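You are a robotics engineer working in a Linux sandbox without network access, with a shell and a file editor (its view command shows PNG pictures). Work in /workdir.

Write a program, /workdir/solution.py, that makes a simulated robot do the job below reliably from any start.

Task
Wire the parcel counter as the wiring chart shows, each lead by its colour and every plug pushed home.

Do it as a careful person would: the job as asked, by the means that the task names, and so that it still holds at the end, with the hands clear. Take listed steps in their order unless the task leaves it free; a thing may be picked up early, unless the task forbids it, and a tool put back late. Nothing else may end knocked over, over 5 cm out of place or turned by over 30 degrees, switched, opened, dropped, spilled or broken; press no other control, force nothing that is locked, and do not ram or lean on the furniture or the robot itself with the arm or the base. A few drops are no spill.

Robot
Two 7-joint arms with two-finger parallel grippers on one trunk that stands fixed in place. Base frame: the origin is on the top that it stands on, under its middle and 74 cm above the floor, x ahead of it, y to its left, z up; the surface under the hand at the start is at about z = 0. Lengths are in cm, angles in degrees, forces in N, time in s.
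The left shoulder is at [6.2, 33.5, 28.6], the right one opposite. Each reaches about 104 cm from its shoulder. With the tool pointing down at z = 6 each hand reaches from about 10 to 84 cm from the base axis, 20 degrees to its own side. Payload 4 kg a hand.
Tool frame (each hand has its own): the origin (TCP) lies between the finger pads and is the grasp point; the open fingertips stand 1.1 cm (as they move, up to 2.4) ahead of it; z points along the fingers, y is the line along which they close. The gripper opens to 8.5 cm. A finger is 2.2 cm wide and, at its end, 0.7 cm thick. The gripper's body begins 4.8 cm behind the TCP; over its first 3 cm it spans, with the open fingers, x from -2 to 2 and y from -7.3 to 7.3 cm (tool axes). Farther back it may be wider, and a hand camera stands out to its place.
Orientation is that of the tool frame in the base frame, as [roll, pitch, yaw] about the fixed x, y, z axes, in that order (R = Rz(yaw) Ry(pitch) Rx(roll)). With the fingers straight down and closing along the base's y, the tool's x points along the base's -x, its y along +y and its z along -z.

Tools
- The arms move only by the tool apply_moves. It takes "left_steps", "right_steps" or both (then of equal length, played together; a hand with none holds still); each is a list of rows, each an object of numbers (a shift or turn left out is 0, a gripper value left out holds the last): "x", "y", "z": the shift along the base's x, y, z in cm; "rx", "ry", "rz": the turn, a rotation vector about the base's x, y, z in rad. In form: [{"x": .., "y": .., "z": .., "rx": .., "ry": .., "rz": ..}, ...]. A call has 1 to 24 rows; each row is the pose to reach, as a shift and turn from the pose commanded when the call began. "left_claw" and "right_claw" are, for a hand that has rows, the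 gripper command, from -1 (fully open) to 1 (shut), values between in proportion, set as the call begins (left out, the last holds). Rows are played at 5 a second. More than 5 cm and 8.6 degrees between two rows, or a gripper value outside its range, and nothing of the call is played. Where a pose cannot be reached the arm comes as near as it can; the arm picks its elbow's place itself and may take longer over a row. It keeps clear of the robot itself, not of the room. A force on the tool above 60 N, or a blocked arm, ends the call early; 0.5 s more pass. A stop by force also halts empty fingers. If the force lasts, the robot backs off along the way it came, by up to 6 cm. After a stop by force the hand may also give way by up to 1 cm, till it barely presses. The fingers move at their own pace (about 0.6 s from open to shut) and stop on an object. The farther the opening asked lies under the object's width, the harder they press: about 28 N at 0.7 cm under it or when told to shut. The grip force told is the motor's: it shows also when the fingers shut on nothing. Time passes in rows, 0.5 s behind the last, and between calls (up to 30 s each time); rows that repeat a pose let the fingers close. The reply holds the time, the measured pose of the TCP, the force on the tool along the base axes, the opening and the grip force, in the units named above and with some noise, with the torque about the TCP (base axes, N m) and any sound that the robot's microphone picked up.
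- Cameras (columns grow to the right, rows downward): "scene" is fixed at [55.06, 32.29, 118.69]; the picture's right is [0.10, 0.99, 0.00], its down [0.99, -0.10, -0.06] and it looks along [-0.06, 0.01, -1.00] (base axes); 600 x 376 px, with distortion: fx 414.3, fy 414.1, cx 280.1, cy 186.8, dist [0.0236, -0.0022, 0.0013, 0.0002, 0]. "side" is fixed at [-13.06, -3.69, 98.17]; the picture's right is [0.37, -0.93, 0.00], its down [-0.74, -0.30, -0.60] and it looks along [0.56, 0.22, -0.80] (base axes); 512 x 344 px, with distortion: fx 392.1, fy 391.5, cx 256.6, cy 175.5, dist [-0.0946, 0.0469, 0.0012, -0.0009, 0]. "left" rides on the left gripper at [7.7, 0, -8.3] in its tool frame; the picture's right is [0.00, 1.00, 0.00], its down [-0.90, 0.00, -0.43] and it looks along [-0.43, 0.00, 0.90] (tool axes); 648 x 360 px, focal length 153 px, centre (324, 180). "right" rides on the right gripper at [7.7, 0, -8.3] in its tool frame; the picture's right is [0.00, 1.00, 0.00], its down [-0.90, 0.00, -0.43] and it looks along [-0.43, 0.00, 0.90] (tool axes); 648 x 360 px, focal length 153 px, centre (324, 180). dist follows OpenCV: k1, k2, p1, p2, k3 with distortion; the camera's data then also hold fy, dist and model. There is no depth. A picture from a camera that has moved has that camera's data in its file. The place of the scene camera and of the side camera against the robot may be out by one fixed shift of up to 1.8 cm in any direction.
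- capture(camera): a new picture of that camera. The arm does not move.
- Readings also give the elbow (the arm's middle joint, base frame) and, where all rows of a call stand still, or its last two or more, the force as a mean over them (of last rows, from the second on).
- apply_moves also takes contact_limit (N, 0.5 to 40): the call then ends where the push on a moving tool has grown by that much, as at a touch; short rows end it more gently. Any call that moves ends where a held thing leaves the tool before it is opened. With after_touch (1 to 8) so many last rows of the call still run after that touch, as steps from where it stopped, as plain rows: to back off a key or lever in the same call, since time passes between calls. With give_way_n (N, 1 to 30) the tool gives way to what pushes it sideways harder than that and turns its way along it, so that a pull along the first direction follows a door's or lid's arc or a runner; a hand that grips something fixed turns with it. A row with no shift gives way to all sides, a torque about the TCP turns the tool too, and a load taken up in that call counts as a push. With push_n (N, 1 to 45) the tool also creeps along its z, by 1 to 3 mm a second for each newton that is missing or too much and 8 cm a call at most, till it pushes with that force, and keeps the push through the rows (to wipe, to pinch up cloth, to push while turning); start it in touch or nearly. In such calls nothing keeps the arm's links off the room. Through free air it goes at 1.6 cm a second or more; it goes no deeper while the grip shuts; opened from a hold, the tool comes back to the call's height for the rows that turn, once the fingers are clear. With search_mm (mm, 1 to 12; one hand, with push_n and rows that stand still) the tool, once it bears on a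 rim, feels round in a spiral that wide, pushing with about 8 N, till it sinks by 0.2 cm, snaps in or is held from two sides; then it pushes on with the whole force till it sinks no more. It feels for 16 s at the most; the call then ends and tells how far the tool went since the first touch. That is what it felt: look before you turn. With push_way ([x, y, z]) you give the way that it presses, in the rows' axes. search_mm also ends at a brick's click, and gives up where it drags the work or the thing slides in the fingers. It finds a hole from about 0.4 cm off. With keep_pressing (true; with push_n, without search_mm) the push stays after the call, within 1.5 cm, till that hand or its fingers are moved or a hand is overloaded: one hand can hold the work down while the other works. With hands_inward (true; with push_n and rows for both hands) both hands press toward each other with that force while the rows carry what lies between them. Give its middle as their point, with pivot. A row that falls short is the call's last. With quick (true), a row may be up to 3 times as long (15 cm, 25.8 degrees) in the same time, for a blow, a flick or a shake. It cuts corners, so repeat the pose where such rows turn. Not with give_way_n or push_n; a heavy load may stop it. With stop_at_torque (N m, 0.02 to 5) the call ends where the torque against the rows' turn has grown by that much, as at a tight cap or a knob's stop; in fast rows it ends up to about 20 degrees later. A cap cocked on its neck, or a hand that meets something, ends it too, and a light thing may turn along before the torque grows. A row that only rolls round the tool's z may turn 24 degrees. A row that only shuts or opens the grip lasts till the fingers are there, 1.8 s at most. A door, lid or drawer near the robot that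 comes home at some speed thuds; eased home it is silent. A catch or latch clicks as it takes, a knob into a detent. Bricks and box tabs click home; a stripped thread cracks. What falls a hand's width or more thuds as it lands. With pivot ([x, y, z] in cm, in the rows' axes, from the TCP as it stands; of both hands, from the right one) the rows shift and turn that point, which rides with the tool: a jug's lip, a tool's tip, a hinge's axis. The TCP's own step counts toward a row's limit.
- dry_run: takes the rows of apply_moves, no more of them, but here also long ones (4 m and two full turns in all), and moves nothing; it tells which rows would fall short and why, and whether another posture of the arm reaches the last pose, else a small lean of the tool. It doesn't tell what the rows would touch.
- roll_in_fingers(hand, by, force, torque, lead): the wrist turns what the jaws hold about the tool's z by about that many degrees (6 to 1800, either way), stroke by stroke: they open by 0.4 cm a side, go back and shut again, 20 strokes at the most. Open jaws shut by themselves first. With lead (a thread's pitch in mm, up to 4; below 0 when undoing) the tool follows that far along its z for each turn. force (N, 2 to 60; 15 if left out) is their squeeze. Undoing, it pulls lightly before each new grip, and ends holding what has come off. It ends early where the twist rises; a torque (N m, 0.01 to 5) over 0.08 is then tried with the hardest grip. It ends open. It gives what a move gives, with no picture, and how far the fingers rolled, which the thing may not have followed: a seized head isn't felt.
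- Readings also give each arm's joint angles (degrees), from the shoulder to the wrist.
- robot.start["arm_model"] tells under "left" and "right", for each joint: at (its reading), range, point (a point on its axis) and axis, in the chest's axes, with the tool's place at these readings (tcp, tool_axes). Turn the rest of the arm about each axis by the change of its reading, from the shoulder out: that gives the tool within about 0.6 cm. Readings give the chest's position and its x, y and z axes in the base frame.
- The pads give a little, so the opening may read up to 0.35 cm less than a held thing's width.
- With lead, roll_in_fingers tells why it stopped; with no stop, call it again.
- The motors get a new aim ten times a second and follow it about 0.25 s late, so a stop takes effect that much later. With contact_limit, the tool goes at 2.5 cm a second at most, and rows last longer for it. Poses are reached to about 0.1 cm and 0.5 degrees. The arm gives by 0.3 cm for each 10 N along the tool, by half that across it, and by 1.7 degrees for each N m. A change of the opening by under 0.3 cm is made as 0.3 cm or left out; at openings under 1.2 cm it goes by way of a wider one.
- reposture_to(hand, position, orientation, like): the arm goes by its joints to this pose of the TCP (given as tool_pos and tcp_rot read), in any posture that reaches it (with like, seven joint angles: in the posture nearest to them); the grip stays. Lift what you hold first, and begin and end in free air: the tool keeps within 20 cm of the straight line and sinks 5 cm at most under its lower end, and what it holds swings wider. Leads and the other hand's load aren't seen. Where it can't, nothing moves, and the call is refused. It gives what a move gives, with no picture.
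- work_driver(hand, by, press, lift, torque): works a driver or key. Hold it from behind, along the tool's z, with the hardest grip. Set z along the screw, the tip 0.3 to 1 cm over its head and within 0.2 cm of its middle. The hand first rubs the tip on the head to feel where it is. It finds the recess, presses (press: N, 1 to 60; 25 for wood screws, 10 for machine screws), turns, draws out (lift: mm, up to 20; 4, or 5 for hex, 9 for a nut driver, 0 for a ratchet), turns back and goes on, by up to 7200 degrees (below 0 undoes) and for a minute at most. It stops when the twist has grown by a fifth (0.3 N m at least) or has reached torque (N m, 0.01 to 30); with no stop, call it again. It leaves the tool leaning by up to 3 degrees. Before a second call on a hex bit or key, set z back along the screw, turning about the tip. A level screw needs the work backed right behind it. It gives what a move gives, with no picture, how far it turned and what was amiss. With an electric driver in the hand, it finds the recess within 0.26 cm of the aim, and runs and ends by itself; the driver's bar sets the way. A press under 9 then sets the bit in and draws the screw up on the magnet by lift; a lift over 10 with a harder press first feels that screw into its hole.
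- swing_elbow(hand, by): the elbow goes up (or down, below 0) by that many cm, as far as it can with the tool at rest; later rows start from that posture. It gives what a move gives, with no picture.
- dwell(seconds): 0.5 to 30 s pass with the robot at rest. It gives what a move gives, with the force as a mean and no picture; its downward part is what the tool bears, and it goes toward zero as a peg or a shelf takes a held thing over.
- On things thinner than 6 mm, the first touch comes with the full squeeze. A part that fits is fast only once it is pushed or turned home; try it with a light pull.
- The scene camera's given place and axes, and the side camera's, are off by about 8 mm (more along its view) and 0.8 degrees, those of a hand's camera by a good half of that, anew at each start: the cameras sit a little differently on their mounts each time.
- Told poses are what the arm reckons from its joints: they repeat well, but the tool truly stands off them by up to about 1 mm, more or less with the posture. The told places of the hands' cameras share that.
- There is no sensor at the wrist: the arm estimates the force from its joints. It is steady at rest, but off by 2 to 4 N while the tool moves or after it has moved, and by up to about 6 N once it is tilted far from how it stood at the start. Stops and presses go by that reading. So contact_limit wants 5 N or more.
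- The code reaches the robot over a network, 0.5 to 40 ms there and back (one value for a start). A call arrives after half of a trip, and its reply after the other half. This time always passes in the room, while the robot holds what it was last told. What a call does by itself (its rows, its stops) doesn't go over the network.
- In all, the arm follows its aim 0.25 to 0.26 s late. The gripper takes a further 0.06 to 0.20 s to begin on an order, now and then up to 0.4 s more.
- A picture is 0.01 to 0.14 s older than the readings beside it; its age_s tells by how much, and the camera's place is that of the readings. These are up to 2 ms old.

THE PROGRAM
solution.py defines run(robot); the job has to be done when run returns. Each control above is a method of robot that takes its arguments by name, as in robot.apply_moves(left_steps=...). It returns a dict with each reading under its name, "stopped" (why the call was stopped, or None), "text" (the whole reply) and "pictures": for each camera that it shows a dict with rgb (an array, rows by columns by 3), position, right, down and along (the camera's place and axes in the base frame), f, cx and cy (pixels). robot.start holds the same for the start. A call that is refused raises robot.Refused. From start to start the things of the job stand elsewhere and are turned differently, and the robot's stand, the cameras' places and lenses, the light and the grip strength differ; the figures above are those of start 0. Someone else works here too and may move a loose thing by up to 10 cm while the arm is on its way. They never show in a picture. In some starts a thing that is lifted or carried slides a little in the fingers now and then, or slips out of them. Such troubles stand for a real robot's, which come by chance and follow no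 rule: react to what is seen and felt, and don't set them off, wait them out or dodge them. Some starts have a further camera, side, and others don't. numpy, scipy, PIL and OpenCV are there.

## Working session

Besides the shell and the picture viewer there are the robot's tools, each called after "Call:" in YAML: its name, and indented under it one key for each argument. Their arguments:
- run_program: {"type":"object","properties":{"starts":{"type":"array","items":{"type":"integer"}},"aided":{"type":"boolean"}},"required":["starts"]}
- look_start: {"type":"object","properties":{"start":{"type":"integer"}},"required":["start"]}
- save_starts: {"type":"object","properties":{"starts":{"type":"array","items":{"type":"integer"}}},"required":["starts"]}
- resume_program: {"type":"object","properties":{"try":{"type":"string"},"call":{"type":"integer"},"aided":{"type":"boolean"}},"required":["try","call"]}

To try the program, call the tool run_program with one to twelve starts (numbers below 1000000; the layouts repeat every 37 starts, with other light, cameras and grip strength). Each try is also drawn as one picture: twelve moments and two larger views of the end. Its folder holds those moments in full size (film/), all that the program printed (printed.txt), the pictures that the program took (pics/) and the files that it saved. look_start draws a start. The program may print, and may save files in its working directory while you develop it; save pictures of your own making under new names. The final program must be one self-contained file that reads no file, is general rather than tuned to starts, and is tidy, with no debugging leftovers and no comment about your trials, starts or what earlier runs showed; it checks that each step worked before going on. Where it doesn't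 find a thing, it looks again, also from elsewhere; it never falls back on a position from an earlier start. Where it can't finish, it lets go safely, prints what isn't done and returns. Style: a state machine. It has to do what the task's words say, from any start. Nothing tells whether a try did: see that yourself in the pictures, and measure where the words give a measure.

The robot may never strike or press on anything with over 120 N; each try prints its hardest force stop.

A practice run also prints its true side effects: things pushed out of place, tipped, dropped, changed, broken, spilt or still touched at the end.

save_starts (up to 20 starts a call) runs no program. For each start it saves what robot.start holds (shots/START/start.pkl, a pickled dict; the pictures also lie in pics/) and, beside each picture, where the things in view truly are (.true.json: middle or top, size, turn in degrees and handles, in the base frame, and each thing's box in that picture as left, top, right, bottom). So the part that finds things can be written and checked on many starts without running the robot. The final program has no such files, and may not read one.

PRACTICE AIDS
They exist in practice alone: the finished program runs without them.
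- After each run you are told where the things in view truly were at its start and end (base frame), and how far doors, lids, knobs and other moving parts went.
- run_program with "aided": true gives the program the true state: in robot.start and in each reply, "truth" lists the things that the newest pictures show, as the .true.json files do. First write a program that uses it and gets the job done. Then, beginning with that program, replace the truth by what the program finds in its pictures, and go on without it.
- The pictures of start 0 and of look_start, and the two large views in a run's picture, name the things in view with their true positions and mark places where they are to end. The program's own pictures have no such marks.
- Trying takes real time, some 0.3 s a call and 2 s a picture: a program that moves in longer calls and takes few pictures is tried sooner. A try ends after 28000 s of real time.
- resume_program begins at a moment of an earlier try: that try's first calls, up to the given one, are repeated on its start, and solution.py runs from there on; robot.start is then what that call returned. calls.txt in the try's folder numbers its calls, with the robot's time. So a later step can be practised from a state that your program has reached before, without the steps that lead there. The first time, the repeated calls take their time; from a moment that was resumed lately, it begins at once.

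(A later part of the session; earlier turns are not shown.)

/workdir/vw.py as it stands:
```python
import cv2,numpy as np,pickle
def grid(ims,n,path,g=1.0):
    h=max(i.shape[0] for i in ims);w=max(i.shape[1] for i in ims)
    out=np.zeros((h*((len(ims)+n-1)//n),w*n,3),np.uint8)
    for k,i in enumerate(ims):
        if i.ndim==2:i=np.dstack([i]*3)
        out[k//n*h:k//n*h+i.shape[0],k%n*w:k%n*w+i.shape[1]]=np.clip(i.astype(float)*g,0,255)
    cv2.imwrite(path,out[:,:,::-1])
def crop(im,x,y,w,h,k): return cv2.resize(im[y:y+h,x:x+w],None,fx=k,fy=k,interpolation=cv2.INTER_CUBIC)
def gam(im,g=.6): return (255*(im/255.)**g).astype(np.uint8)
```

```bash
cd /workdir && cat src/3_arm.py src/9_dev.py; for r in 57 70 39 44 56 40; do echo == $r; python3 lg.py 013_$r; done
```

```text
# ---------------------------------------------------------------- the arms

Plan = namedtuple("Plan", "ease option approach postures")
EASY = 0.6            # a plan with this much room to every limit is taken without looking further
WRIST = (0, 0, -31)   # the middle of the wrist, in the tool's frame

# In the base frame: points on the trunk's post and head, and on the outside of its foot and of the bracket on that.
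TRUNK = np.vstack([np.linspace((-1, 0, 11), (-18, 0, 76), 12), lattice(-11, (-6, 0, 6), 83)])
TRUNK_FOOT = np.vstack([lattice(np.linspace(-7, 7.2, 9), (-2.8, 0, 2.8), (9.2, 11.2)).reshape(-1, 3)]
                       + [level(0, 0, 0, turn).apply([(5.4, 0, 0), (5.4, 0, 2), (4, 0, 4), (4, 0, 7)])
                          for turn in range(0, 360, 20)])

# Corners of the nearly shut gripper and of its camera, in the tool's frame.
HAND = np.vstack([lattice((-x, x), (-y, y), z).reshape(-1, 3) for x, y, z in (
    (1.1, 2.1, 2.4), (1.1, 2.7, 0), (1.4, 3.2, -2), (2, 5, -4.5), (2, 6, -6), (2.6, 6.5, -8), (3.8, 4, -10), (4, 4, -18))]
    + [lattice((6, 10), (-2.3, 2.3), (-7.5, -10)).reshape(-1, 3)])
HAND_FACES = ConvexHull(HAND).equations


def hand_is_clear(pose):
    """Whether the hand keeps off the devices at this pose."""
    x, y, z = pose.apply(HAND).T
    return not any(np.any((y > y0 - 2) & (y < y1 + 2) & ((x > -0.15) & (z < top + 0.8) | (x > 4) & (z < 19)))
                   for _, top, _, _, y0, y1 in DEVICES)


def route(start, goal):
    """Waypoints from one pose to another that pass over the leads and keep off the devices."""
    shift, rotation = start.way_to(goal)
    near = np.linalg.norm(shift[:2]) < 4 and np.linalg.norm(rotation) < 0.6
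    for height in (0, 9, 15, 23)[0 if near else 1:]:
        way = [start.raised_to(height), goal.raised_to(height), goal]
        if all(map(hand_is_clear, steps_along(way[:2], 2))):
            break
    return [pose for pose, before in zip(way[:2], (start, goal)) if pose.p[2] > before.p[2] + 0.3] + [goal]


class Arm:
    """One arm with its gripper and camera: what it reads, where it can go, and moving it there."""

    def __init__(self, cell, side):
        self.cell, self.side = cell, side
        self.model = {key: np.array(value, float) for key, value in cell.robot.start["arm_model"][side].items()}
        self.mount = CAMERA_MOUNT
        self.calibrated = False
        self.chance = np.random.default_rng(0)
        self.aim = self.base_pose    # the pose last commanded, from which a call's rows count

    # readings

    def read(self, name):
        return np.array(self.cell.readings[f"{self.side}_{name}"], float)

    @property
    def base_pose(self):
        return Pose(self.read("tool_pos"), turned("xyz", self.read("tcp_rot")))

    @property
    def pose(self):
        return self.cell.counter.inverse() * self.base_pose

    @property
    def gap(self):
        return float(self.read("finger_gap"))

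    @property
    def holds_something(self):
        return self.gap > 0.9

    @property
    def posture(self):
        return self.read("joint angles")[None]

    @property
    def shoulder(self):
        return self.forward(self.posture)[0][0, 1]

    @property
    def other(self):
        return next(arm for arm in self.cell.arms if arm is not self)

    def look(self):
        picture = self.cell.robot.capture(camera=self.side)["pictures"][self.side]
        tool = Pose(self.pose.p, self.cell.counter.R.T @ told_camera(picture).R @ CAMERA_MOUNT.R.T)
        return View(picture, tool * self.mount, tool, self.gap)

    # kinematics, for many postures at once

    def forward(self, postures):
        """Points on the joints' axes with the TCP as the last, the joints' axes and the tool's axes."""
        start = self.cell.robot.start
        chest = self.cell.counter.inverse() * Pose(start["chest position"], np.transpose(start["chest axes"]))
        axes_now, origin = np.tile(chest.R, (len(postures), 1, 1)), chest.p
        points, axes = [], []
        turns = np.radians(postures - self.model["at"]).T
        for point, axis, turn in zip(self.model["point"], self.model["axis"], turns):
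            points.append(axes_now @ point + origin)
            axes.append(axes_now @ axis)
            axes_now = axes_now @ Rotation.from_rotvec(np.outer(turn, axis)).as_matrix()
            origin = points[-1] - axes_now @ point
        points.append(axes_now @ self.model["tcp"] + origin)
        return np.stack(points, 1), np.stack(axes, 1), axes_now @ self.model["tool_axes"].T

    def solve(self, postures, pose, rounds):
        """The postures that the least joint motion leads to at this pose, and whether they reach it."""
        for _ in range(rounds):
            points, axes, tool_axes = self.forward(postures)
            effect = np.concatenate([np.cross(axes, points[:, -1:] - points[:, :-1]) / 30, axes], 2)
            turn = Rotation.from_matrix(pose.R @ tool_axes.transpose(0, 2, 1)).as_rotvec()
            miss = np.hstack([(pose.p - points[:, -1]) / 30, turn])
            normal = effect.transpose(0, 2, 1) @ effect + 1e-4 * np.eye(6)
            change = np.degrees(effect @ np.linalg.solve(normal, miss[..., None]))[..., 0]
            postures = postures + change / np.maximum(np.abs(change).max(1, keepdims=True) / 25, 1)
        return postures, np.linalg.norm(miss, axis=1) < 0.01

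    def limbs(self, postures):
        """Points along the upper arm, the forearm and the hand."""
        joints = self.forward(postures)[0][:, [1, 3, 5, 7]]
        return np.concatenate([joints[:, :-1] + part * np.diff(joints, axis=1) for part in (0.25, 0.5, 0.75, 1)], 1)

    def ease(self, postures, obstacles):
        """How much room each posture has to its nearest limit: 0 is none, 1 is ample."""
        low, high = self.model["range"].T
        limbs = self.limbs(postures)
        x, y, z = np.moveaxis(limbs, 2, 0)
        trunk, other_arm = (np.linalg.norm(limbs[:, :, None] - points, axis=3).min((1, 2)) for points in obstacles)
        side_wall = max(self.shoulder[1] + 3, 52)
        rooms = [(np.minimum(postures - low, high - postures) / (20, 15, 20, 6, 20, 10, 20)).min(1),
                 (postures[:, 3] - 8) / 20,                         # a nearly straight elbow
                 0.5 + np.abs(postures[:, 5]) / 30,                 # a nearly straight wrist
                 (z[:, -3] - 22) / 15,                              # a low elbow
                 (side_wall - y.max(1)) / 4,
                 (side_wall - 4 - y[:, -1]) / 4,                    # the hand is wider than the arm
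                 (np.where(z > 46, 29, 18) - x).min(1) / 4,         # the chart and the wall behind it
                 np.max([-9 - x, y + 40, 62 - z], 0).min(1) / 4,    # the shelves
                 (trunk - 8) / 4,
                 (other_arm - 14.5) / 4]
        return np.minimum(np.min(rooms, 0), 1)

    def obstacles(self):
        """Points on the trunk and points on the other arm."""
        return self.cell.counter.inverse().apply(TRUNK), self.other.limbs(self.other.posture)[0]

    def clears_trunk(self, pose):
        """Whether the hand keeps off the trunk's foot at this pose."""
        foot = (self.cell.counter * pose).inverse().apply(TRUNK_FOOT)
        return (foot @ HAND_FACES[:, :3].T + HAND_FACES[:, 3]).max(1).min() > 0.8

    def follow(self, postures, poses):
        """The postures after going through these poses, and the least ease on the way."""
        obstacles = self.obstacles()
        first = self.ease(postures, obstacles)
        least = np.ones(len(postures))
        for count, pose in enumerate(steps_along(poses, 5, 10)):
            postures, reached = self.solve(postures, pose, 3)
            ease = np.where(reached & self.clears_trunk(pose), self.ease(postures, obstacles), -9)
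            getting_out = (ease > first) & (count < 3)
            least = np.where(getting_out, least, np.minimum(least, ease))
            if least.max() <= 0:
                break
        return postures, np.minimum(least, ease)

    # planning

    def within_reach(self, poses):
        shoulder = self.shoulder
        return all(24 < np.linalg.norm(pose.apply(WRIST) - shoulder) < 73.2 and self.clears_trunk(pose)
                   for pose in poses)

    def free_air_near(self, pose):
        """High poses near this one, at which the arm can change its posture."""
        shoulder, other_arm = self.shoulder[:2], self.obstacles()[1][:, :2]
        for y in np.linspace(pose.p[1], 0, 8):
            out = np.array([min(pose.p[0], -6), y]) - shoulder
            out *= np.clip(np.linalg.norm(out), 34, 55) / np.linalg.norm(out)
            if np.linalg.norm(other_arm - shoulder - out, axis=1).min() > 22:
                break
        return [tool_at(*(shoulder + out), 28, pose.heading + turn) for turn in (0, 40, -40)] + [pose.raised_to(28)]

    def plan_straight(self, option, poses):
        way = route(self.pose, poses[0])
        ease = self.follow(self.posture, [self.pose] + way + poses[1:])[1][0]
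        if ease > 0 and "fall short" in self.cell.ask("dry_run", **self.rows(way + poses[1:]))["text"]:
            ease = 0
        return Plan(ease, option, way, ())

    def plan_with_new_posture(self, option, poses):
        places = self.free_air_near(self.pose)
        here = next((pose for pose in places if self.plan_straight(0, [pose]).ease > 0.1), places[0])
        there = self.free_air_near(poses[0])[0]
        start = self.follow(self.posture, [self.pose] + route(self.pose, here))[0]
        start = np.clip(self.solve(start, here, 10)[0], *self.model["range"].T)
        seeds = self.chance.uniform(*self.model["range"].T, (400, 7))
        postures, reached = self.solve(seeds, there, 30)
        obstacles = self.obstacles()
        postures = (postures + 180) % 360 - 180
        postures = postures[reached & (self.ease(postures, obstacles) > 0.3)]
        way = route(there, poses[0])
        if not len(postures):
            return Plan(-1, option, way, ())
        eases = self.follow(postures, [there] + way + poses[1:])[1]
        for part in np.linspace(0.1, 1, 19):
            passing = start + part * (postures - start)
            height = self.forward(passing)[0][:, -1, 2]
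            eases = np.min([eases, 2 * self.ease(passing, obstacles), (height - 20) / 3], 0)
        elbow_height = self.forward(postures)[0][:, 3, 2]
        variety = self.chance.uniform(0, 0.1 * min(self.cell.setbacks, 4), len(postures))
        best = np.argmax(eases + elbow_height / 100 - np.abs(postures - start).sum(1) / 3000 + variety)
        return Plan(eases[best], option, way, (here, postures[best]))

    def plan(self, options):
        """A plan for the first of these lists of poses that the arm follows easily, or the easiest."""
        usable = [(index, poses) for index, poses in enumerate(options) if self.within_reach(poses)]
        plans = []
        for planner, count in ((self.plan_straight, 16), (self.plan_with_new_posture, 5)):
            for index, poses in usable[:count]:
                plans.append(planner(index, poses))
                if plans[-1].ease >= EASY:
                    return plans[-1]
        best = max(plans, key=lambda plan: plan.ease - 0.15 * bool(plan.postures), default=None)
        return best if best and best.ease > 0.05 else None

    # moving

    def begin(self, plan, gap=None):
        """Go to the first pose of the planned option."""
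        if plan.postures:
            here, goal = plan.postures
            self.move(*route(self.pose, here))
            start = self.posture[0]
            for posture in np.linspace(start, goal, int(np.abs(goal - start).max() / 60) + 2)[1:]:
                points, _, tool_axes = self.forward(posture[None])
                pose = self.cell.counter * Pose(points[0, -1], tool_axes[0])
                self.cell.call("reposture_to", hand=self.side, position=pose.p.tolist(), like=posture.tolist(),
                               orientation=Rotation.from_matrix(pose.R).as_euler("xyz", degrees=True).tolist())
                self.aim = self.base_pose if self.cell.readings["stopped"] else pose
                self.cell.expect_no_stop()
        self.move(*plan.approach, gap=gap, rest=1)

    def visit(self, poses, gap=None):
        """Go to the first of these poses that the arm can take; tells whether there was one."""
        plan = self.plan([[pose] for pose in poses])
        if plan:
            self.begin(plan, gap)
        return bool(plan)

    def rows(self, steps):
        """These poses as the rows of a call."""
        shifts = [np.ravel(self.aim.way_to(self.cell.counter * step)).tolist() for step in steps]
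        return {f"{self.side}_steps": [dict(zip(("x", "y", "z", "rx", "ry", "rz"), shift)) for shift in shifts]}

    def play(self, steps, gap=None, **options):
        """One call with these poses as its rows."""
        if gap is not None:
            options[f"{self.side}_claw"] = float(np.clip(1 - 2 * gap / FULL_GAP, -1, 1))
        reply = self.cell.call("apply_moves", **self.rows(steps), **options)
        cut_short = reply["stopped"] or "search_mm" in options or "out of reach" in reply["text"]
        self.aim = self.base_pose if cut_short else self.cell.counter * steps[-1]

    def distance_to(self, pose):
        """How far the tool is from this pose; a degree counts as 0.15 cm."""
        shift, rotation = self.pose.way_to(pose)
        return max(np.linalg.norm(shift), 0.15 * np.degrees(np.linalg.norm(rotation)))

    def move(self, *poses, gap=None, stride=4.0, rest=0, **options):
        """Go through these poses in free air, and take out what is left to the last of them."""
        steps = steps_along((self.pose,) + poses, stride) + [poses[-1]] * rest
        for first in range(0, len(steps), 20):
            self.play(steps[first:first + 20], gap, **options)
            self.cell.expect_no_stop()
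        if self.distance_to(poses[-1]) > 0.14:
            self.aim = self.base_pose
            if self.distance_to(poses[-1]) > 1.5:
                raise Trouble(f"the {self.side} arm fell short of its goal")
            self.play(steps_along([self.pose, poses[-1], poses[-1]]), **options)
            self.cell.expect_no_stop()

    def set_gap(self, gap):
        self.play([self.pose] * 4, gap)

    def park(self):
        """Take the hand up and out to its own side, if it is over the work."""
        x, y, _ = self.pose.p
        if x > 22 or abs(y) > 55:
            return
        shoulder = self.shoulder
        outward = np.sign(shoulder[1] - self.other.shoulder[1])
        wrist_turn = self.pose.heading - np.degrees(np.arctan2(y - shoulder[1], x - shoulder[0]))
        self.visit([tool_at(*level(*shoulder, outward * swing).apply((29, 0, 0))[:2], 42, outward * swing + wrist_turn)
                    for swing in (45, 30, 15, 0, -15, -30)])


class Cell:
    """The robot, its latest readings and where the counter stands in its base frame."""

    def __init__(self, robot):
        self.robot = robot
        self.readings = robot.start
        self.counter = Pose()
        self.setbacks = 0
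        self.popped = False    # whether a plug has been heard to come out
        self.arms = [Arm(self, "left"), Arm(self, "right")]

    def ask(self, name, **arguments):
        try:
            return getattr(self.robot, name)(**arguments)
        except self.robot.Refused as refusal:
            raise Trouble(f"{name} was refused: {refusal}") from refusal

    def call(self, name, **arguments):
        self.readings = self.ask(name, **arguments)
        self.popped |= self.heard("pop")
        return self.readings

    def expect_no_stop(self):
        if self.readings["stopped"]:
            raise Trouble(self.readings["stopped"])

    def heard(self, *sounds):
        return any(line.startswith("heard") and sound in line
                   for line in self.readings["text"].splitlines() for sound in sounds)


# ---- development recorder
import pickle as _pk, time as _tm, traceback as _tb, sys as _sys, io as _io
class _Rec:
    def __init__(s, robot):
        s._r=robot; s.start=robot.start; s.Refused=robot.Refused; s.log=[]; s.job=None; s.state=None
    def __getattr__(s, name):
        def f(**k):
            e=dict(name=name,args=k,state=s.state); s.log.append(e)
            j=s.job
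            e['job']=dict(side=j.arm.side,counter=(j.cell.counter.p,j.cell.counter.R),mount=(j.arm.mount.p,j.arm.mount.R),
                hold=j.hold and (j.hold.p,j.hold.R),socket=j.socket and SOCKETS.index(j.socket),filled=[SOCKETS.index(x) for x in j.filled],
                plug=j.plug and (j.plug.pose.p,j.plug.pose.R),seat=j.seat and j.seat.p,mounts=[a.calibrated and (a.mount.p,a.mount.R) for a in j.cell.arms])
            try: r=getattr(s._r,name)(**k)
            except s.Refused as x: e['refused']=str(x); raise
            e['reply']={a:b for a,b in r.items() if a!='pictures'}
            e['reply']['pictures']={c:{a:b for a,b in p.items() if a!='rgb'} for c,p in r['pictures'].items()}
            return r
        return f
_RESUME=None
def run(robot):
    rec=_Rec(robot); job=Job(rec); rec.job=job; t0=_tm.time(); notes=[]
    def note(*a): notes.append('[%d] '%len(rec.log)+' '.join(map(str,a)))
    globals()['print']=note
    import functools
    for n in [n for n,f in vars(Job).items() if callable(f) and f.__code__.co_argcount==1 and n not in('run','__init__','arm_for')]:
        def wrap(f,n=n):
            @functools.wraps(f)
            def g():
                old=rec.state; rec.state=n
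                if n in('shift_plug','rake_plug'): note('~'+n,SOCKETS.index(job.socket),'aside'*(job.keep_off is not None))
                try: return f()
                finally: rec.state=old
            return g
        setattr(job,n,wrap(getattr(job,n)))
    if _RESUME: _RESUME(job)
    try: job.run()
    except Exception: note(_tb.format_exc()[-900:])
    finally:
        st={a:b for a,b in robot.start.items() if a!='pictures'}
        st['pictures']={c:{a:b for a,b in p.items() if a!='rgb'} for c,p in robot.start['pictures'].items()}
        _pk.dump(dict(start=st,log=rec.log,notes=notes),open('log.pkl','wb'))
        _sys.stdout.write('%d notes; %s (%.0f s real)\n'%(len(notes),notes[-1][-300:],_tm.time()-t0))
== 57
== 013_57
[50] ~shift_plug 6 aside
[155] ~shift_plug 5 aside
[189] ~shift_plug 2 aside
[249,255,277,282,333..7] No snap at printer DATA.
[257,284] ~shift_plug 2 
[344,357] The plug of printer DATA is not home.
[407] Every plug is home.
== 70
== 013_70
[196] ~shift_plug 4 aside
[221] The plug of terminal SCALE is not home.
[252,292] grip_plug: stopped in row 8 (left hand): the force on the tool changed by as much as was asked; the commanded pose now lies on the
[263,274] grip_plug: stopped in row 9 (left hand): the force on the tool changed by as much as was asked; the commanded pose now lies on the
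[283] plan_grip: no way was found to take the yellow plug
[350] ~shift_plug 4 
[370] No snap at terminal POWER.
[376] The plug of terminal POWER is not home.
[418] Every plug is home.
== 39
== 013_39
[126] ~shift_plug 7 aside
[185,190] No snap at router LAN.
[192] ~shift_plug 7 
[279] ~shift_plug 4 aside
[312] ~shift_plug 4 
[333] No snap at terminal POWER.
[339] The plug of terminal POWER is not home.
[417] Every plug is home.
== 44
== 013_44
[151] ~shift_plug 5 aside
[210,248] ~shift_plug 2 
[322,327] No snap at scale DATA.
[334] The plug of scale DATA is not home.
[374] Every plug is home.
== 56
== 013_56
[61] ~shift_plug 6 aside
[159] ~shift_plug 5 aside
[283,288] No snap at scale DATA.
[295] The plug of scale DATA is not home.
[337] Every plug is home.
== 40
== 013_40
[78] ~shift_plug 7 aside
[161] ~shift_plug 5 aside
[240] ~shift_plug 5 
[326] No snap at scale DATA.
[385] Every plug is home.
```

```bash
cd /workdir && ls runs | tail -12; cat lg.py; python3 lg.py 013_57 236 360 | cut -c1-220
```

```text
012_start60
012_start61
012_start66
012_start68
013_start38
013_start39
013_start40
013_start44
013_start56
013_start57
013_start70
013_start73
from core import *
from vw import *
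import pickle,sys,glob,json,os
np.set_printoptions(precision=2,suppress=True,linewidth=190)
KIND=dict(yellow=DATA,red=POWER,green=DATA,blue=LAN,orange=LAN)
NAMES=dict(y='yellow',r='red',g='green',b='blue',o='orange');WIRING=[NAMES[c] for c in 'yrgyrgbboo']
def true_plugs(C,truth):
    out=[]
    for t in truth or []:
        if t['name'].endswith(' plug'):
            col=t['name'].split()[0];k=KIND[col]
            p=level(*t['centre'],t['yaw']+90)*Pose(((3.6+k.nose)/2-k.nose,0,0))
            out.append(Plug(col,k,C.inverse()*p,t.get('tilt')))
    return out
class Log:
    def __init__(s,n):
        s.dir=glob.glob('runs/'+(n.replace('_','_start') if '_' in n else n+'*'))[0];d=pickle.load(open(s.dir+'/log.pkl','rb'));s.start,s.log,s.notes=d['start'],d['log'],d['notes']
        s.pics=sorted([p for p in glob.glob(s.dir+'/pics/*.png') if '/000_' not in p],key=lambda p:int(os.path.basename(p).split('_')[0]));r=s.start;k=0
        for i,e in enumerate(s.log):
            e['i']=i;e['before']=r
            if e['name']=='capture':e['pic']=s.pics[k] if k<len(s.pics) else None;k+=1
            elif 'reply' in e and e['name']!='dry_run':r=e['reply']
            e['read']=r
    def tool(s,i,key='read'):
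        e=s.log[i];j=e['job'];return Pose(*j['counter']).inverse()*Pose(e[key][j['side']+'_tool_pos'],turned('xyz',e[key][j['side']+'_tcp_rot']))
    def force(s,i,key='read'):
        e=s.log[i];j=e['job'];return j['counter'][1].T@e[key][j['side']+'_contact_force']
    def view(s,i):
        e=s.log[i];j=e['job'];side=j['side'];C=Pose(*j['counter']);p=dict(e['reply']['pictures'][side]);p['rgb']=cv2.imread(e['pic'])[:,:,::-1]
        tool=Pose(s.tool(i).p,C.R.T@told_camera(p).R@CAMERA_MOUNT.R.T);v=View(p,tool*Pose(*j['mount']),tool,e['read'][side+'_finger_gap']);v.truth=true_plugs(C,e['reply'].get('truth'));return v
    def caps(s,state): return [i for i,e in enumerate(s.log) if e['name']=='capture' and e['state']==state]
    def show(s,a,b):
        for e in s.log[a:b]:
            if e['name']=='dry_run':
                if 'every row' not in e.get('reply',{}).get('text',''):print(e['i'],'dry',e.get('refused') or e['reply']['text'][:170])
                continue
            i=e['i'];j=e['job'];t=s.tool(i);r=e['read'];sd=j['side']
            print(i,sd[0],e['state'],j['socket'],e['name'][:5],{k:(len(v) if 'steps' in k else round(v,2) if isinstance(v,float) else v) for k,v in e['args'].items() if k not in('position','orientation','like','hand','camera','push_way')},
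              *(() if e['name']=='capture' else (t.p,'h%.0f'%t.heading,'F',s.force(i).round(),r[sd+'_finger_gap'],r['stopped'] or '',e.get('refused',''),[l for l in r['text'].splitlines() if l.startswith('heard')] or '')))
if __name__=='__main__':
    L=Log(sys.argv[1])
    if len(sys.argv)>2:L.show(int(sys.argv[2]),int(sys.argv[3]))
    else:
        d={}
        for n in L.notes:a,b=n.split(' ',1);d.setdefault(b[:130] if 'File' not in b else b,[]).append(a.strip('[]'))
        print('==',sys.argv[1]);print('\n'.join('[%s%s] %s'%(','.join(v[:5]),'..%d'%len(v)*(len(v)>5),k) for k,v in d.items()))
237 l inspect_plug 2 apply {'left_steps': 11, 'left_claw': 0.36} [-13.11  13.17   8.  ] h60 F [ 1. -1.  1.] 2.67   
238 l inspect_plug 2 captu {}
240 l plan_grip 2 apply {'left_steps': 3} [-13.31  12.8    6.78] h59 F [ 2. -2.  0.] 2.67   
241 l grip_plug 2 apply {'left_steps': 9, 'contact_limit': 9} [-13.34  12.8    2.7 ] h59 F [ 2. -1.  4.] 2.67   
242 l grip_plug 2 apply {'left_steps': 4, 'left_claw': 1.0} [-13.34  12.8    2.69] h59 F [ 2. -1.  4.] 1.8   
243 l grip_plug 2 captu {}
244 l carry_plug 2 apply {'left_steps': 17} [-4.28 16.8   4.74] h-0 F [ 1. -1.  1.] 1.8   
245 l aim_plug 2 captu {}
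246 l aim_plug 2 apply {'left_steps': 4} [-3.27 16.73  5.02] h-0 F [-2. -2.  0.] 1.8   
247 l push_plug 2 apply {'left_steps': 11, 'contact_limit': 29.93} [-2.4  16.77  5.26] h0 F [-17.  -9.   6.] 1.8   
248 l push_plug 2 apply {'left_steps': 4, 'contact_limit': 7.78} [-2.45 16.75  5.26] h0 F [-2. -3.  4.] 1.8 stopped in row 4 (left hand): the force on the tool changed by as much as was asked; the commanded pose now lies
249 l draw_back 2 apply {'left_steps': 2} [-2.47 16.74  5.23] h0 F [-2. -3.  2.] 1.8   
250 l draw_back 2 apply {'left_steps': 9, 'contact_limit': 10} [-4.15 16.75  4.66] h0 F [ 3. -2.  1.] 1.8   
251 l aim_plug 2 captu {}
252 l aim_plug 2 apply {'left_steps': 4} [-3.16 16.68  4.92] h0 F [-2. -1. -1.] 1.8   
253 l aim_plug 2 apply {'left_steps': 2} [-3.24 16.78  5.11] h-0 F [ 1. -1. -0.] 1.8   
254 l push_plug 2 apply {'left_steps': 4, 'push_n': 30.0, 'search_mm': 4} [-1.94 16.71  5.69] h-0 F [-1. -2.  1.] 1.8 stopped in row 4 (left hand): it sank and bears again, or is held from two sides; the commanded pose i
255 l draw_back 2 apply {'left_steps': 2} [-1.96 16.71  5.69] h-0 F [-1. -1.  0.] 1.8   
256 l draw_back 2 apply {'left_steps': 11, 'contact_limit': 10} [-4.29 16.73  4.81] h-0 F [ 2. -1. -0.] 1.8   
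257 l shift_plug 2 apply {'left_steps': 6} [-9.47 15.76  7.59] h-0 F [ 1. -2.  1.] 1.8   
258 l lay_down 2 apply {'left_steps': 8, 'contact_limit': 6} [-9.49 15.79  2.81] h-0 F [ 1. -1.  2.] 1.8   
259 l let_go 2 apply {'left_steps': 4, 'left_claw': 0.36} [-9.48 15.77  2.8 ] h-0 F [ 1. -1.  2.] 2.67   
260 l let_go 2 apply {'left_steps': 6} [-10.01  15.8    8.27] h-0 F [ 1. -3. -1.] 2.67   
262 l choose_plug 2 apply {'left_steps': 5, 'left_claw': 0.29} [-7.98 13.05 20.01] h-0 F [ 2. -0. -0.] 3.01   
263 l choose_plug 2 captu {}
265 l inspect_plug 2 apply {'left_steps': 5, 'left_claw': 0.36} [-9.02 15.7   7.87] h23 F [ 1. -2.  1.] 2.67   
266 l inspect_plug 2 captu {}
268 l plan_grip 2 apply {'left_steps': 3} [-9.4  15.55  6.74] h23 F [ 2. -3.  2.] 2.67   
269 l grip_plug 2 apply {'left_steps': 9, 'contact_limit': 9} [-9.45 15.55  2.7 ] h23 F [1. 0. 4.] 2.67   
270 l grip_plug 2 apply {'left_steps': 4, 'left_claw': 1.0} [-9.45 15.55  2.7 ] h23 F [1. 0. 4.] 1.8   
271 l grip_plug 2 captu {}
272 l carry_plug 2 apply {'left_steps': 11} [-4.27 16.76  4.72] h-0 F [ 0. -1.  3.] 1.8   
273 l aim_plug 2 captu {}
274 l aim_plug 2 apply {'left_steps': 4} [-3.31 16.75  5.04] h-0 F [ 1. -2.  0.] 1.8   
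275 l push_plug 2 apply {'left_steps': 11, 'contact_limit': 29.42} [-2.43 16.76  5.24] h0 F [-18.  -7.   6.] 1.8   
276 l push_plug 2 apply {'left_steps': 4, 'contact_limit': 7.53} [-2.48 16.74  5.23] h0 F [-3. -2.  1.] 1.8 stopped in row 4 (left hand): the force on the tool changed by as much as was asked; the commanded pose now lies
277 l draw_back 2 apply {'left_steps': 2} [-2.49 16.74  5.21] h0 F [-3. -1.  2.] 1.8   
278 l draw_back 2 apply {'left_steps': 9, 'contact_limit': 10} [-4.22 16.75  4.68] h-0 F [ 2. -2.  2.] 1.8   
279 l aim_plug 2 captu {}
280 l aim_plug 2 apply {'left_steps': 4} [-3.19 16.69  5.01] h-0 F [-0. -1.  1.] 1.8   
281 l push_plug 2 apply {'left_steps': 4, 'push_n': 30.0, 'search_mm': 4} [-1.92 16.82  5.54] h-1 F [-0. -2. -1.] 1.8 stopped in row 4 (left hand): it sank and bears again, or is held from two sides; the commanded pose i
282 l draw_back 2 apply {'left_steps': 2} [-1.95 16.82  5.55] h-1 F [-1. -3.  2.] 1.8   
283 l draw_back 2 apply {'left_steps': 11, 'contact_limit': 10} [-4.3  16.71  4.82] h-0 F [ 4. -1.  0.] 1.8   
284 l shift_plug 2 apply {'left_steps': 7} [-7.56 12.7   7.62] h-0 F [ 3.  1. -0.] 1.8   
285 l lay_down 2 apply {'left_steps': 8, 'contact_limit': 6} [-7.51 12.75  2.85] h-0 F [ 4. -1.  2.] 1.8   
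286 l let_go 2 apply {'left_steps': 4, 'left_claw': 0.36} [-7.51 12.75  2.84] h-0 F [ 3. -1.  2.] 2.67   
287 l let_go 2 apply {'left_steps': 6} [-8.   12.72  8.35] h-0 F [ 1. -3. -3.] 2.67   
289 l choose_plug 2 apply {'left_steps': 4, 'left_claw': 0.29} [-7.99 13.06 19.97] h-0 F [ 2. -1.  1.] 3.01   
290 l choose_plug 2 captu {}
294 l inspect_plug 0 apply {'left_steps': 18, 'left_claw': 0.36} [-14.86  27.65   6.68] h99 F [ 2. -1.  2.] 2.67   
295 l inspect_plug 0 captu {}
298 l plan_grip 0 apply {'left_steps': 9} [-20.74  12.88  28.05] h59 F [ 1. -0.  1.] 2.67   
299 l plan_grip 0 repos {} [-30.74  41.47  49.53] h-57 F [ 0. -1. -1.] 2.67   
300 l plan_grip 0 repos {} [-5.73 39.03 48.65] h-147 F [ 0. -2. -1.] 2.67   
301 l plan_grip 0 repos {} [-18.62  12.05  28.02] h99 F [ 1.  0. -0.] 2.67   
302 l plan_grip 0 apply {'left_steps': 9} [-11.07  28.78   6.81] h99 F [ 1. -2.  1.] 2.67   
303 l grip_plug 0 apply {'left_steps': 9, 'contact_limit': 9} [-11.11  28.84   2.77] h99 F [ 1. -2.  2.] 2.67   
304 l grip_plug 0 apply {'left_steps': 4, 'left_claw': 1.0} [-11.11  28.84   2.79] h99 F [ 1. -2.  2.] 1.83   
305 l grip_plug 0 captu {}
306 l carry_plug 0 apply {'left_steps': 20} [-6.93 31.04  7.64] h-0 F [ 1. -4.  2.] 1.8   
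307 l carry_plug 0 apply {'left_steps': 3} [-5.25 31.01  4.88] h0 F [ 0. -3.  0.] 1.8   
308 l aim_plug 0 captu {}
309 l aim_plug 0 apply {'left_steps': 4} [-4.33 30.98  5.11] h0 F [-0. -2.  2.] 1.8   
310 l push_plug 0 apply {'left_steps': 11, 'contact_limit': 28.91} [-3.28 31.09  5.31] h0 F [-15. -10.   4.] 1.8   
311 l push_plug 0 apply {'left_steps': 4, 'contact_limit': 10.08} [-2.85 31.05  5.24] h0 F [-1. -2.  2.] 1.8 stopped in row 4 (left hand): the force on the tool changed by as much as was asked; the commanded pose now lie
312 l let_go 0 apply {'left_steps': 4, 'left_claw': 0.36} [-2.85 31.05  5.22] h0 F [ 0. -3. -0.] 2.73   
313 l let_go 0 apply {'left_steps': 6} [-4.97 31.02  9.99] h0 F [ 1. -3.  0.] 2.67   
315 l check_socket 0 apply {'left_steps': 2, 'left_claw': 0.36} [-3.28 31.02 10.47] h-0 F [ 1. -1.  1.] 2.67   
316 l check_socket 0 captu {}
318 l choose_plug 0 apply {'left_steps': 7, 'left_claw': 0.29} [-8.07 13.12 20.03] h-0 F [ 0. -1.  1.] 3.01   
319 l choose_plug 0 captu {}
321 l inspect_plug 2 apply {'left_steps': 5, 'left_claw': 0.36} [-7.26 12.55  8.03] h17 F [2. 1. 1.] 2.67   
322 l inspect_plug 2 captu {}
324 l plan_grip 2 apply {'left_steps': 3} [-7.76 12.48  6.78] h17 F [ 2. -1.  1.] 2.73   
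325 l grip_plug 2 apply {'left_steps': 9, 'contact_limit': 9} [-7.69 12.41  2.71] h17 F [ 0. -3.  4.] 2.67   
326 l grip_plug 2 apply {'left_steps': 4, 'left_claw': 1.0} [-7.73 12.41  2.71] h17 F [ 0. -2.  1.] 1.8   
327 l grip_plug 2 captu {}
328 l carry_plug 2 apply {'left_steps': 11} [-4.28 16.72  4.84] h-0 F [ 1. -1.  2.] 1.8   
329 l aim_plug 2 captu {}
330 l aim_plug 2 apply {'left_steps': 4} [-3.32 16.79  5.09] h-0 F [ 0. -1. -1.] 1.8   
331 l push_plug 2 apply {'left_steps': 11, 'contact_limit': 29.41} [-2.35 16.76  5.15] h-0 F [-17.  -8.   4.] 1.8   
332 l push_plug 2 apply {'left_steps': 4, 'contact_limit': 9.18} [-2.28 16.77  5.15] h-0 F [-24. -11.   6.] 1.8   
333 l draw_back 2 apply {'left_steps': 2} [-2.3  16.77  5.12] h-0 F [-0. -2. -1.] 1.8   
334 l draw_back 2 apply {'left_steps': 10, 'contact_limit': 10} [-4.31 16.8   4.86] h-0 F [ 4. -1.  1.] 1.8   
335 l aim_plug 2 captu {}
336 l aim_plug 2 apply {'left_steps': 4} [-3.32 16.7   5.08] h-0 F [-0. -1.  0.] 1.8   
337 l push_plug 2 apply {'left_steps': 4, 'push_n': 30.0, 'search_mm': 4} [-1.89 16.75  5.48] h-0 F [-2. -3. -2.] 1.8 stopped in row 4 (left hand): it sank and bears again, or is held from two sides; the commanded pose i
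338 l let_go 2 apply {'left_steps': 4, 'left_claw': 0.36} [-1.91 16.75  5.47] h-0 F [ 0. -2. -0.] 2.67   
339 l let_go 2 apply {'left_steps': 6} [-1.92 16.7  10.98] h-0 F [ 1. -2.  1.] 2.67   
340 l check_socket 2 captu {}
342 l check_socket 2 apply {'left_steps': 3, 'left_claw': 0.36} [-4.42 16.7   9.06] h0 F [ 1. -1.  0.] 2.67   
343 l check_socket 2 captu {}
345 l grip_in_socket 2 apply {'left_steps': 2} [-2.23 16.3   8.72] h6 F [ 2. -0.  0.] 2.67   
346 l grip_plug 2 apply {'left_steps': 8, 'contact_limit': 9} [-2.21 16.37  4.69] h6 F [ 0. -1.  3.] 2.67   
347 l grip_plug 2 apply {'left_steps': 4, 'left_claw': 1.0} [-2.26 16.48  4.7 ] h6 F [0. 1. 3.] 1.8   
348 l grip_plug 2 captu {}
349 l push_plug 2 apply {'left_steps': 6, 'contact_limit': 28.49} [-2.15 16.7   4.73] h1 F [-13.  -6.   6.] 1.8   
350 l push_plug 2 apply {'left_steps': 4, 'contact_limit': 12.04} [-2.05 16.73  4.74] h1 F [-20. -10.   8.] 1.8   
351 l let_go 2 apply {'left_steps': 4, 'left_claw': 0.36} [-2.   16.73  4.77] h1 F [ 2. -2. -0.] 2.67   
352 l let_go 2 apply {'left_steps': 6} [-2.47 16.77 10.29] h1 F [ 1. -0.  0.] 2.67   
353 l check_socket 2 captu {}
355 l check_socket 2 apply {'left_steps': 2, 'left_claw': 0.36} [-4.44 16.68  9.02] h-0 F [ 0.  1. -1.] 2.67   
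356 l check_socket 2 captu {}
358 l grip_in_socket 2 apply {'left_steps': 2} [-2.28 16.3   8.75] h7 F [ 3. -2.  0.] 2.67   
359 l grip_plug 2 apply {'left_steps': 9, 'contact_limit': 9} [-2.32 16.35  4.73] h7 F [ 1. -2.  2.] 2.67   
```

```bash
cd /workdir && cat t13.py; cat tr.py; cat sh.py; cat seq.py; for r in 57 44 56 40 39 70; do echo == $r; python3 t13.py 013_$r | cut -c1-200; done
```

```text
from lg import *
L=Log(sys.argv[1])
for e in L.log:
    a=e['args'];i=e['i']
    if e['state']=='push_plug' and (a.get('contact_limit',0)>15 or 'push_n' in a):
        j=e['job'];sd=j['side'];H=Pose(*j['hold']);S=seat_of(SOCKETS[j['socket']]).p
        print(i,j['socket'],'S' if 'push_n' in a else 'P',len(a[sd+'_steps']),'seat',round(j['seat'][1]-S[1],2),'pre',(L.tool(i,'before')*H).p-S,'end',(L.tool(i)*H).p-S,L.force(i).round(),e['read'][sd+'_finger_force'],(e['read']['stopped'] or '')[:18],[l for l in e['read']['text'].splitlines() if l.startswith('heard')])
from lg import *
# tr.py RUN socket : truth of the plug nearest to that socket over time
L=Log(sys.argv[1]);S=seat_of(SOCKETS[int(sys.argv[2])]);col=WIRING[int(sys.argv[2])];last=None
C=Pose(*L.log[-1]['job']['counter'])
for e in L.log:
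    T=[p for p in true_plugs(C,e.get('reply',{}).get('truth')) if p.colour==col and np.linalg.norm(p.pose.p-S.p)<float(sys.argv[3] if len(sys.argv)>3 else 3)]
    if T:
        p=min(T,key=lambda p:np.linalg.norm(p.pose.p-S.p)).pose
        if last is None or np.linalg.norm(p.p-last.p)>.12 or abs(p.heading-last.heading)>1.5:print(e['i'],e['state'],e['job']['socket'],p.p-S.p,round(p.heading));last=p
from lg import *
import os
# sh.py run:i[:x,y,w,h,k] ...
ims=[];Ls={};box=None
for a in sys.argv[2:]:
    p=a.split(':');L=Ls.setdefault(p[0],None) or Log(p[0]);Ls[p[0]]=L
    if len(p)>2:box=[int(x) for x in p[2].split(',')]
    for i in p[1].split(','):
        im=cv2.imread(L.log[int(i)]['pic'])[:,:,::-1];im=np.ascontiguousarray(gam(crop(im,*box) if box else im,.75));cv2.putText(im,p[0]+':'+i,(3,12),0,.45,(255,255,255));ims.append(im)
if os.path.exists('v/a.png'):os.remove('v/a.png')
grid(ims,int(sys.argv[1]),'v/a.png')
from lg import *
# seq.py RUN[:ytop[:a-b]] : overview before each inspected plug
ims=[]
for a in sys.argv[1:]:
    r,*o=a.split(':');L=Log(r);c=L.caps('choose_plug');c=sorted({max(k for k in c if k<i) for i in L.caps('inspect_plug')})
    sock=lambda i:next((e['job']['socket'] for e in L.log[i:] if e['state']=='inspect_plug'),None)
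    if o:c=[i for i in c if str(sock(i)) in o[0]]
    if o[1:]:c=eval('c[%s]'%o[1].replace('-',':'))
    for i in c:
        n=sock(i);v=L.view(i);g=lattice(np.arange(1,-27,-.125),np.arange(0,-45,-.125)+(41 if n<6 else 2),.8)
        im=np.ascontiguousarray(gam(v.rectify(v.rgb,g),.7));cv2.putText(im,'%s:%d>%s'%(r,i,n),(3,218),0,.45,(255,255,255));ims.append(im)
if os.path.exists('v/a.png'):os.remove('v/a.png')
grid(ims,4,'v/a.png')
== 57
68 7 P 13 seat -0.02 pre [-1.87 -0.06 -0.01] end [ 0.03 -0.02  0.  ] [-14.  -2.   4.] 26.8  ['heard: snap']
86 8 P 13 seat -0.01 pre [-1.84 -0.07 -0.02] end [-0.02 -0.02 -0.  ] [-13.   0.   4.] 26.6  ['heard: snap']
104 9 P 13 seat -0.04 pre [-1.79 -0.08  0.01] end [ 0.02 -0.06  0.  ] [-12.   1.   3.] 26.5  ['heard: snap']
122 4 P 12 seat -0.0 pre [-1.47 -0.05 -0.06] end [-0.06 -0.   -0.03] [-12.  -5.   2.] 26.6  ['heard: snap']
140 3 P 11 seat 0.01 pre [-1.4  -0.04 -0.03] end [-0.34  0.01  0.01] [-15.  -8.   6.] 26.5  []
175 6 P 13 seat -0.0 pre [-1.84  0.01  0.01] end [-0.1  -0.01  0.01] [-13.  -1.   5.] 26.8  ['heard: snap']
208 5 P 11 seat -0.01 pre [-1.39 -0.08 -0.05] end [0. 0. 0.] [-14.  -3.   4.] 27.4  ['heard: snap']
228 1 P 12 seat -0.02 pre [-1.47  0.05 -0.05] end [-0.44 -0.    0.04] [-15.  -9.   6.] 26.6  []
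247 2 P 11 seat -0.03 pre [-1.39  0.   -0.06] end [-0.56  0.02  0.15] [-17.  -9.   6.] 26.8  []
254 2 S 4 seat 0.01 pre [-1.38  0.06  0.02] end [-0.49 -0.01  0.3 ] [-1. -2.  1.] 26.8 stopped in row 4 ( []
275 2 P 11 seat 0.0 pre [-1.41  0.01 -0.05] end [-0.56  0.01  0.12] [-18.  -7.   6.] 26.8  []
281 2 S 4 seat 0.0 pre [-1.27 -0.03 -0.07] end [-0.4   0.04  0.16] [-0. -2. -1.] 26.8 stopped in row 4 ( []
310 0 P 11 seat 0.02 pre [-1.44 -0.03 -0.08] end [-0.42  0.05  0.08] [-15. -10.   4.] 26.5  []
331 2 P 11 seat 0.0 pre [-1.4   0.06 -0.  ] end [-0.46  0.02  0.02] [-17.  -8.   4.] 27.1  []
337 2 S 4 seat -0.0 pre [-1.4  -0.03 -0.01] end [-0.35  0.01  0.1 ] [-2. -3. -2.] 27.1 stopped in row 4 ( []
349 2 P 6 seat 0.0 pre [-0.4  -0.03 -0.01] end [-0.3   0.01 -0.  ] [-13.  -6.   6.] 26.3  []
362 2 P 6 seat 0.0 pre [-0.49 -0.09 -0.01] end [-0.37  0.01 -0.  ] [-15.  -6.   8.] 27.1  []
== 44
62 8 P 13 seat 0.03 pre [-1.84  0.01 -0.05] end [-0.01  0.01 -0.01] [-12.  -2.   5.] 43.9  ['heard: snap']
92 9 P 13 seat 0.01 pre [-1.79  0.02 -0.03] end [0.05 0.   0.02] [-14.  -0.   5.] 43.7  ['heard: snap']
119 7 P 13 seat 0.05 pre [-1.8   0.04 -0.02] end [-0.01  0.01 -0.02] [-11.  -1.   6.] 43.6  ['heard: snap']
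137 4 P 11 seat -0.01 pre [-1.54  0.01 -0.04] end [-0.03  0.01 -0.08] [-12.  -4.   2.] 43.9  ['heard: snap']
169 6 P 13 seat -0.02 pre [-1.83 -0.05  0.01] end [ 0.02  0.01 -0.01] [-12.  -3.   5.] 43.7  ['heard: snap']
189 3 P 11 seat -0.01 pre [-1.31 -0.07  0.03] end [-0.37  0.02 -0.02] [-18.  -4.   7.] 44.7  []
230 1 P 11 seat -0.0 pre [-1.45 -0.02 -0.04] end [-0.07  0.   -0.01] [-12.  -5.   4.] 43.7  ['heard: snap']
273 2 P 11 seat -0.03 pre [-1.38 -0.08 -0.06] end [-0.37  0.04 -0.02] [-16.  -5.   5.] 44.3  []
293 5 P 11 seat 0.0 pre [-1.36  0.01  0.01] end [-0.01  0.    0.01] [-13.  -1.   7.] 43.8  ['heard: snap']
321 0 P 11 seat 0.02 pre [-1.38 -0.02 -0.04] end [-0.92  0.11  0.05] [-22. -13.   8.] 43.8  []
326 0 S 4 seat 0.02 pre [-1.36  0.   -0.01] end [-0.26  0.02  0.1 ] [-2. -2.  1.] 43.3 stopped in row 4 ( []
339 0 P 4 seat 0.0 pre [-0.07  0.02 -0.01] end [-0.06  0.02 -0.  ] [-11.  -2.   3.] 43.7  []
340 0 P 4 seat 0.0 pre [-0.06  0.02 -0.  ] end [0.15 0.06 0.01] [-17.  -9.   6.] 43.9  ['heard: snap']
== 56
79 7 P 13 seat -0.04 pre [-1.74  0.01  0.04] end [ 0.07 -0.04  0.01] [-11.   2.   6.] 42.9  ['heard: snap']
104 8 P 13 seat -0.03 pre [-1.79 -0.01 -0.01] end [ 0.03 -0.04 -0.06] [-11.  -1.   4.] 42.8  ['heard: snap']
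123 9 P 13 seat -0.02 pre [-1.74  0.06 -0.04] end [ 0.08 -0.04 -0.02] [-11.   1.   3.] 43.0  ['heard: snap']
145 4 P 11 seat -0.03 pre [-1.43 -0.04 -0.02] end [-0.   -0.04 -0.01] [-11.  -3.   4.] 43.2  ['heard: snap']
177 6 P 13 seat -0.02 pre [-1.76  0.09  0.04] end [ 0.   -0.04 -0.01] [-13.  -2.   5.] 42.4  ['heard: snap']
203 3 P 11 seat -0.0 pre [-1.39  0.03 -0.02] end [-0.31 -0.    0.01] [-15.  -4.   5.] 42.8  []
222 2 P 11 seat -0.02 pre [-1.38 -0.02  0.04] end [-0.33  0.01  0.02] [-14.  -6.   7.] 42.6  []
241 5 P 11 seat -0.02 pre [-1.35  0.02 -0.04] end [ 0.05 -0.02  0.01] [-8. -2.  2.] 42.6  ['heard: snap']
259 1 P 11 seat 0.0 pre [-1.49  0.    0.02] end [-0.37 -0.04 -0.01] [-13.  -8.   6.] 43.2  []
282 0 P 11 seat -0.0 pre [-1.43 -0.01 -0.03] end [-0.74  0.08  0.01] [-17.  -9.   6.] 42.8  []
287 0 S 4 seat -0.01 pre [-1.4  -0.02 -0.06] end [-0.22 -0.02  0.08] [-0. -1. -1.] 42.7 stopped in row 4 ( []
300 0 P 5 seat 0.0 pre [-0.23 -0.04 -0.01] end [-0.25 -0.02 -0.01] [-9. -7.  4.] 43.1  []
== 40
64 9 P 13 seat 0.01 pre [-1.82 -0.04 -0.02] end [ 0.03 -0.   -0.05] [-13.   0.   6.] 34.6  ['heard: snap']
102 8 P 13 seat -0.01 pre [-1.79 -0.09 -0.02] end [0.03 0.01 0.01] [-13.  -1.   4.] 34.9  ['heard: snap']
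127 4 P 12 seat -0.02 pre [-1.5  -0.08  0.01] end [-0.01  0.   -0.02] [-13.  -1.   5.] 34.8  ['heard: snap']
147 7 P 13 seat -0.01 pre [-1.82  0.02  0.01] end [-0.01 -0.02 -0.02] [-14.   2.   6.] 34.9  ['heard: snap']
193 6 P 13 seat -0.02 pre [-1.8   0.02 -0.02] end [0.03 0.02 0.01] [-16.   1.   6.] 35.0  ['heard: snap']
225 3 P 11 seat 0.0 pre [-1.41 -0.05  0.02] end [-0.34  0.03  0.02] [-19.  -4.   6.] 34.7  []
258 5 P 11 seat -0.01 pre [-1.43 -0.06 -0.02] end [ 0.1   0.01 -0.02] [-13.  -1.   4.] 35.1  ['heard: snap']
276 1 P 12 seat -0.03 pre [-1.52 -0.03 -0.02] end [-0.01 -0.02 -0.02] [-13.  -3.   4.] 35.0  ['heard: snap']
325 0 P 11 seat -0.02 pre [-1.4  -0.06  0.  ] end [-0.8   0.07  0.01] [-25. -12.   8.] 34.7  []
330 0 S 4 seat -0.01 pre [-1.41 -0.02 -0.07] end [-0.07  0.    0.07] [-4.  2.  2.] 35.0 stopped in row 4 ( ['heard: snap']
350 2 P 11 seat 0.0 pre [-1.44  0.06  0.08] end [-0.03  0.02 -0.  ] [-12.  -2.   4.] 34.9  ['heard: snap']
== 39
73 9 P 13 seat 0.0 pre [-1.8  -0.03 -0.08] end [0.17 0.01 0.  ] [-13.   3.   4.] 40.8  ['heard: snap']
104 5 P 11 seat 0.02 pre [-1.42  0.05  0.03] end [ 0.05  0.01 -0.02] [-12.  -1.   3.] 39.8  ['heard: snap']
144 8 P 13 seat -0.0 pre [-1.83  0.05  0.03] end [-0.29 -0.05  0.06] [-19.   0.   9.] 40.5  []
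163 6 P 13 seat -0.02 pre [-1.83 -0.04  0.05] end [-0.07 -0.02 -0.06] [-16.  -0.   2.] 39.5  []
164 6 P 4 seat -0.02 pre [-0.07 -0.02 -0.06] end [ 0.33 -0.02 -0.09] [-19.  -1.   5.] 39.4  ['heard: snap']
184 7 P 13 seat 0.0 pre [-1.87  0.02  0.04] end [-1.15  0.06 -0.07] [ 1. -2. -0.] 40.2 stopped in row 13  []
189 7 S 4 seat 0.0 pre [-1.77  0.03  0.01] end [-1.15  0.08 -0.09] [-8.  3. -1.] 39.9  []
226 7 P 13 seat 0.04 pre [-1.8  -0.01 -0.05] end [0.06 0.01 0.01] [-15.   0.   6.] 40.0  ['heard: snap']
250 3 P 11 seat 0.03 pre [-1.39  0.06  0.06] end [ 0.03  0.02 -0.03] [-11.   1.   4.] 39.9  ['heard: snap']
297 2 P 11 seat 0.03 pre [-1.34  0.03  0.02] end [-0.28  0.02  0.01] [-16.  -4.   5.] 39.6  []
331 4 P 12 seat 0.01 pre [-1.48  0.05 -0.  ] end [-0.49  0.02  0.08] [-23.  -4.   8.] 39.7  []
344 4 P 7 seat 0.0 pre [-0.56  0.04  0.  ] end [-0.04  0.03  0.02] [-12.  -2.   5.] 40.3  ['heard: snap']
362 1 P 11 seat 0.04 pre [-1.49  0.12 -0.  ] end [-0.13  0.03 -0.02] [-13.  -5.   5.] 39.7  ['heard: snap']
381 0 P 11 seat 0.03 pre [-1.41  0.1  -0.03] end [-0.16  0.02  0.01] [-14.  -4.   4.] 40.0  ['heard: snap']
== 70
60 6 P 13 seat 0.02 pre [-1.74 -0.04  0.01] end [0.09 0.07 0.01] [-10.   1.   5.] 27.4  ['heard: snap']
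90 7 P 13 seat 0.03 pre [-1.85  0.04 -0.01] end [0.03 0.03 0.01] [-14.   2.   5.] 28.2  ['heard: snap']
108 8 P 13 seat 0.05 pre [-1.83  0.08  0.01] end [ 0.03  0.02 -0.03] [-13.   1.   6.] 28.7  ['heard: snap']
126 9 P 13 seat 0.04 pre [-1.8   0.02 -0.01] end [ 0.08  0.07 -0.01] [-11.   2.   4.] 27.7  ['heard: snap']
144 1 P 12 seat 0.02 pre [-1.46  0.   -0.04] end [-0.43  0.07  0.02] [-16.  -5.   4.] 27.8  []
163 5 P 11 seat 0.0 pre [-1.37 -0.05 -0.01] end [ 0.06  0.03 -0.03] [-12.   0.   3.] 27.6  ['heard: snap']
181 3 P 11 seat 0.02 pre [-1.4  -0.05 -0.03] end [-0.31  0.03  0.  ] [-16.  -4.   6.] 28.2  []
238 2 P 11 seat 0.02 pre [-1.44 -0.06  0.03] end [-0.35  0.03  0.02] [-15.  -5.   5.] 27.8  []
308 3 P 11 seat 0.03 pre [-1.43 -0.04  0.01] end [-0.32  0.05  0.  ] [-17.  -4.   6.] 28.0  []
333 0 P 11 seat 0.04 pre [-1.49 -0.01 -0.11] end [-0.51  0.08  0.02] [-15.  -7.   5.] 28.0  []
368 4 P 12 seat 0.01 pre [-1.54 -0.01 -0.04] end [-0.45  0.01  0.04] [-18.  -3.   6.] 28.0  []
382 4 P 6 seat 0.0 pre [-0.45  0.06  0.  ] end [-0.01  0.05  0.06] [-12.  -2.   4.] 27.2  ['heard: snap']
```

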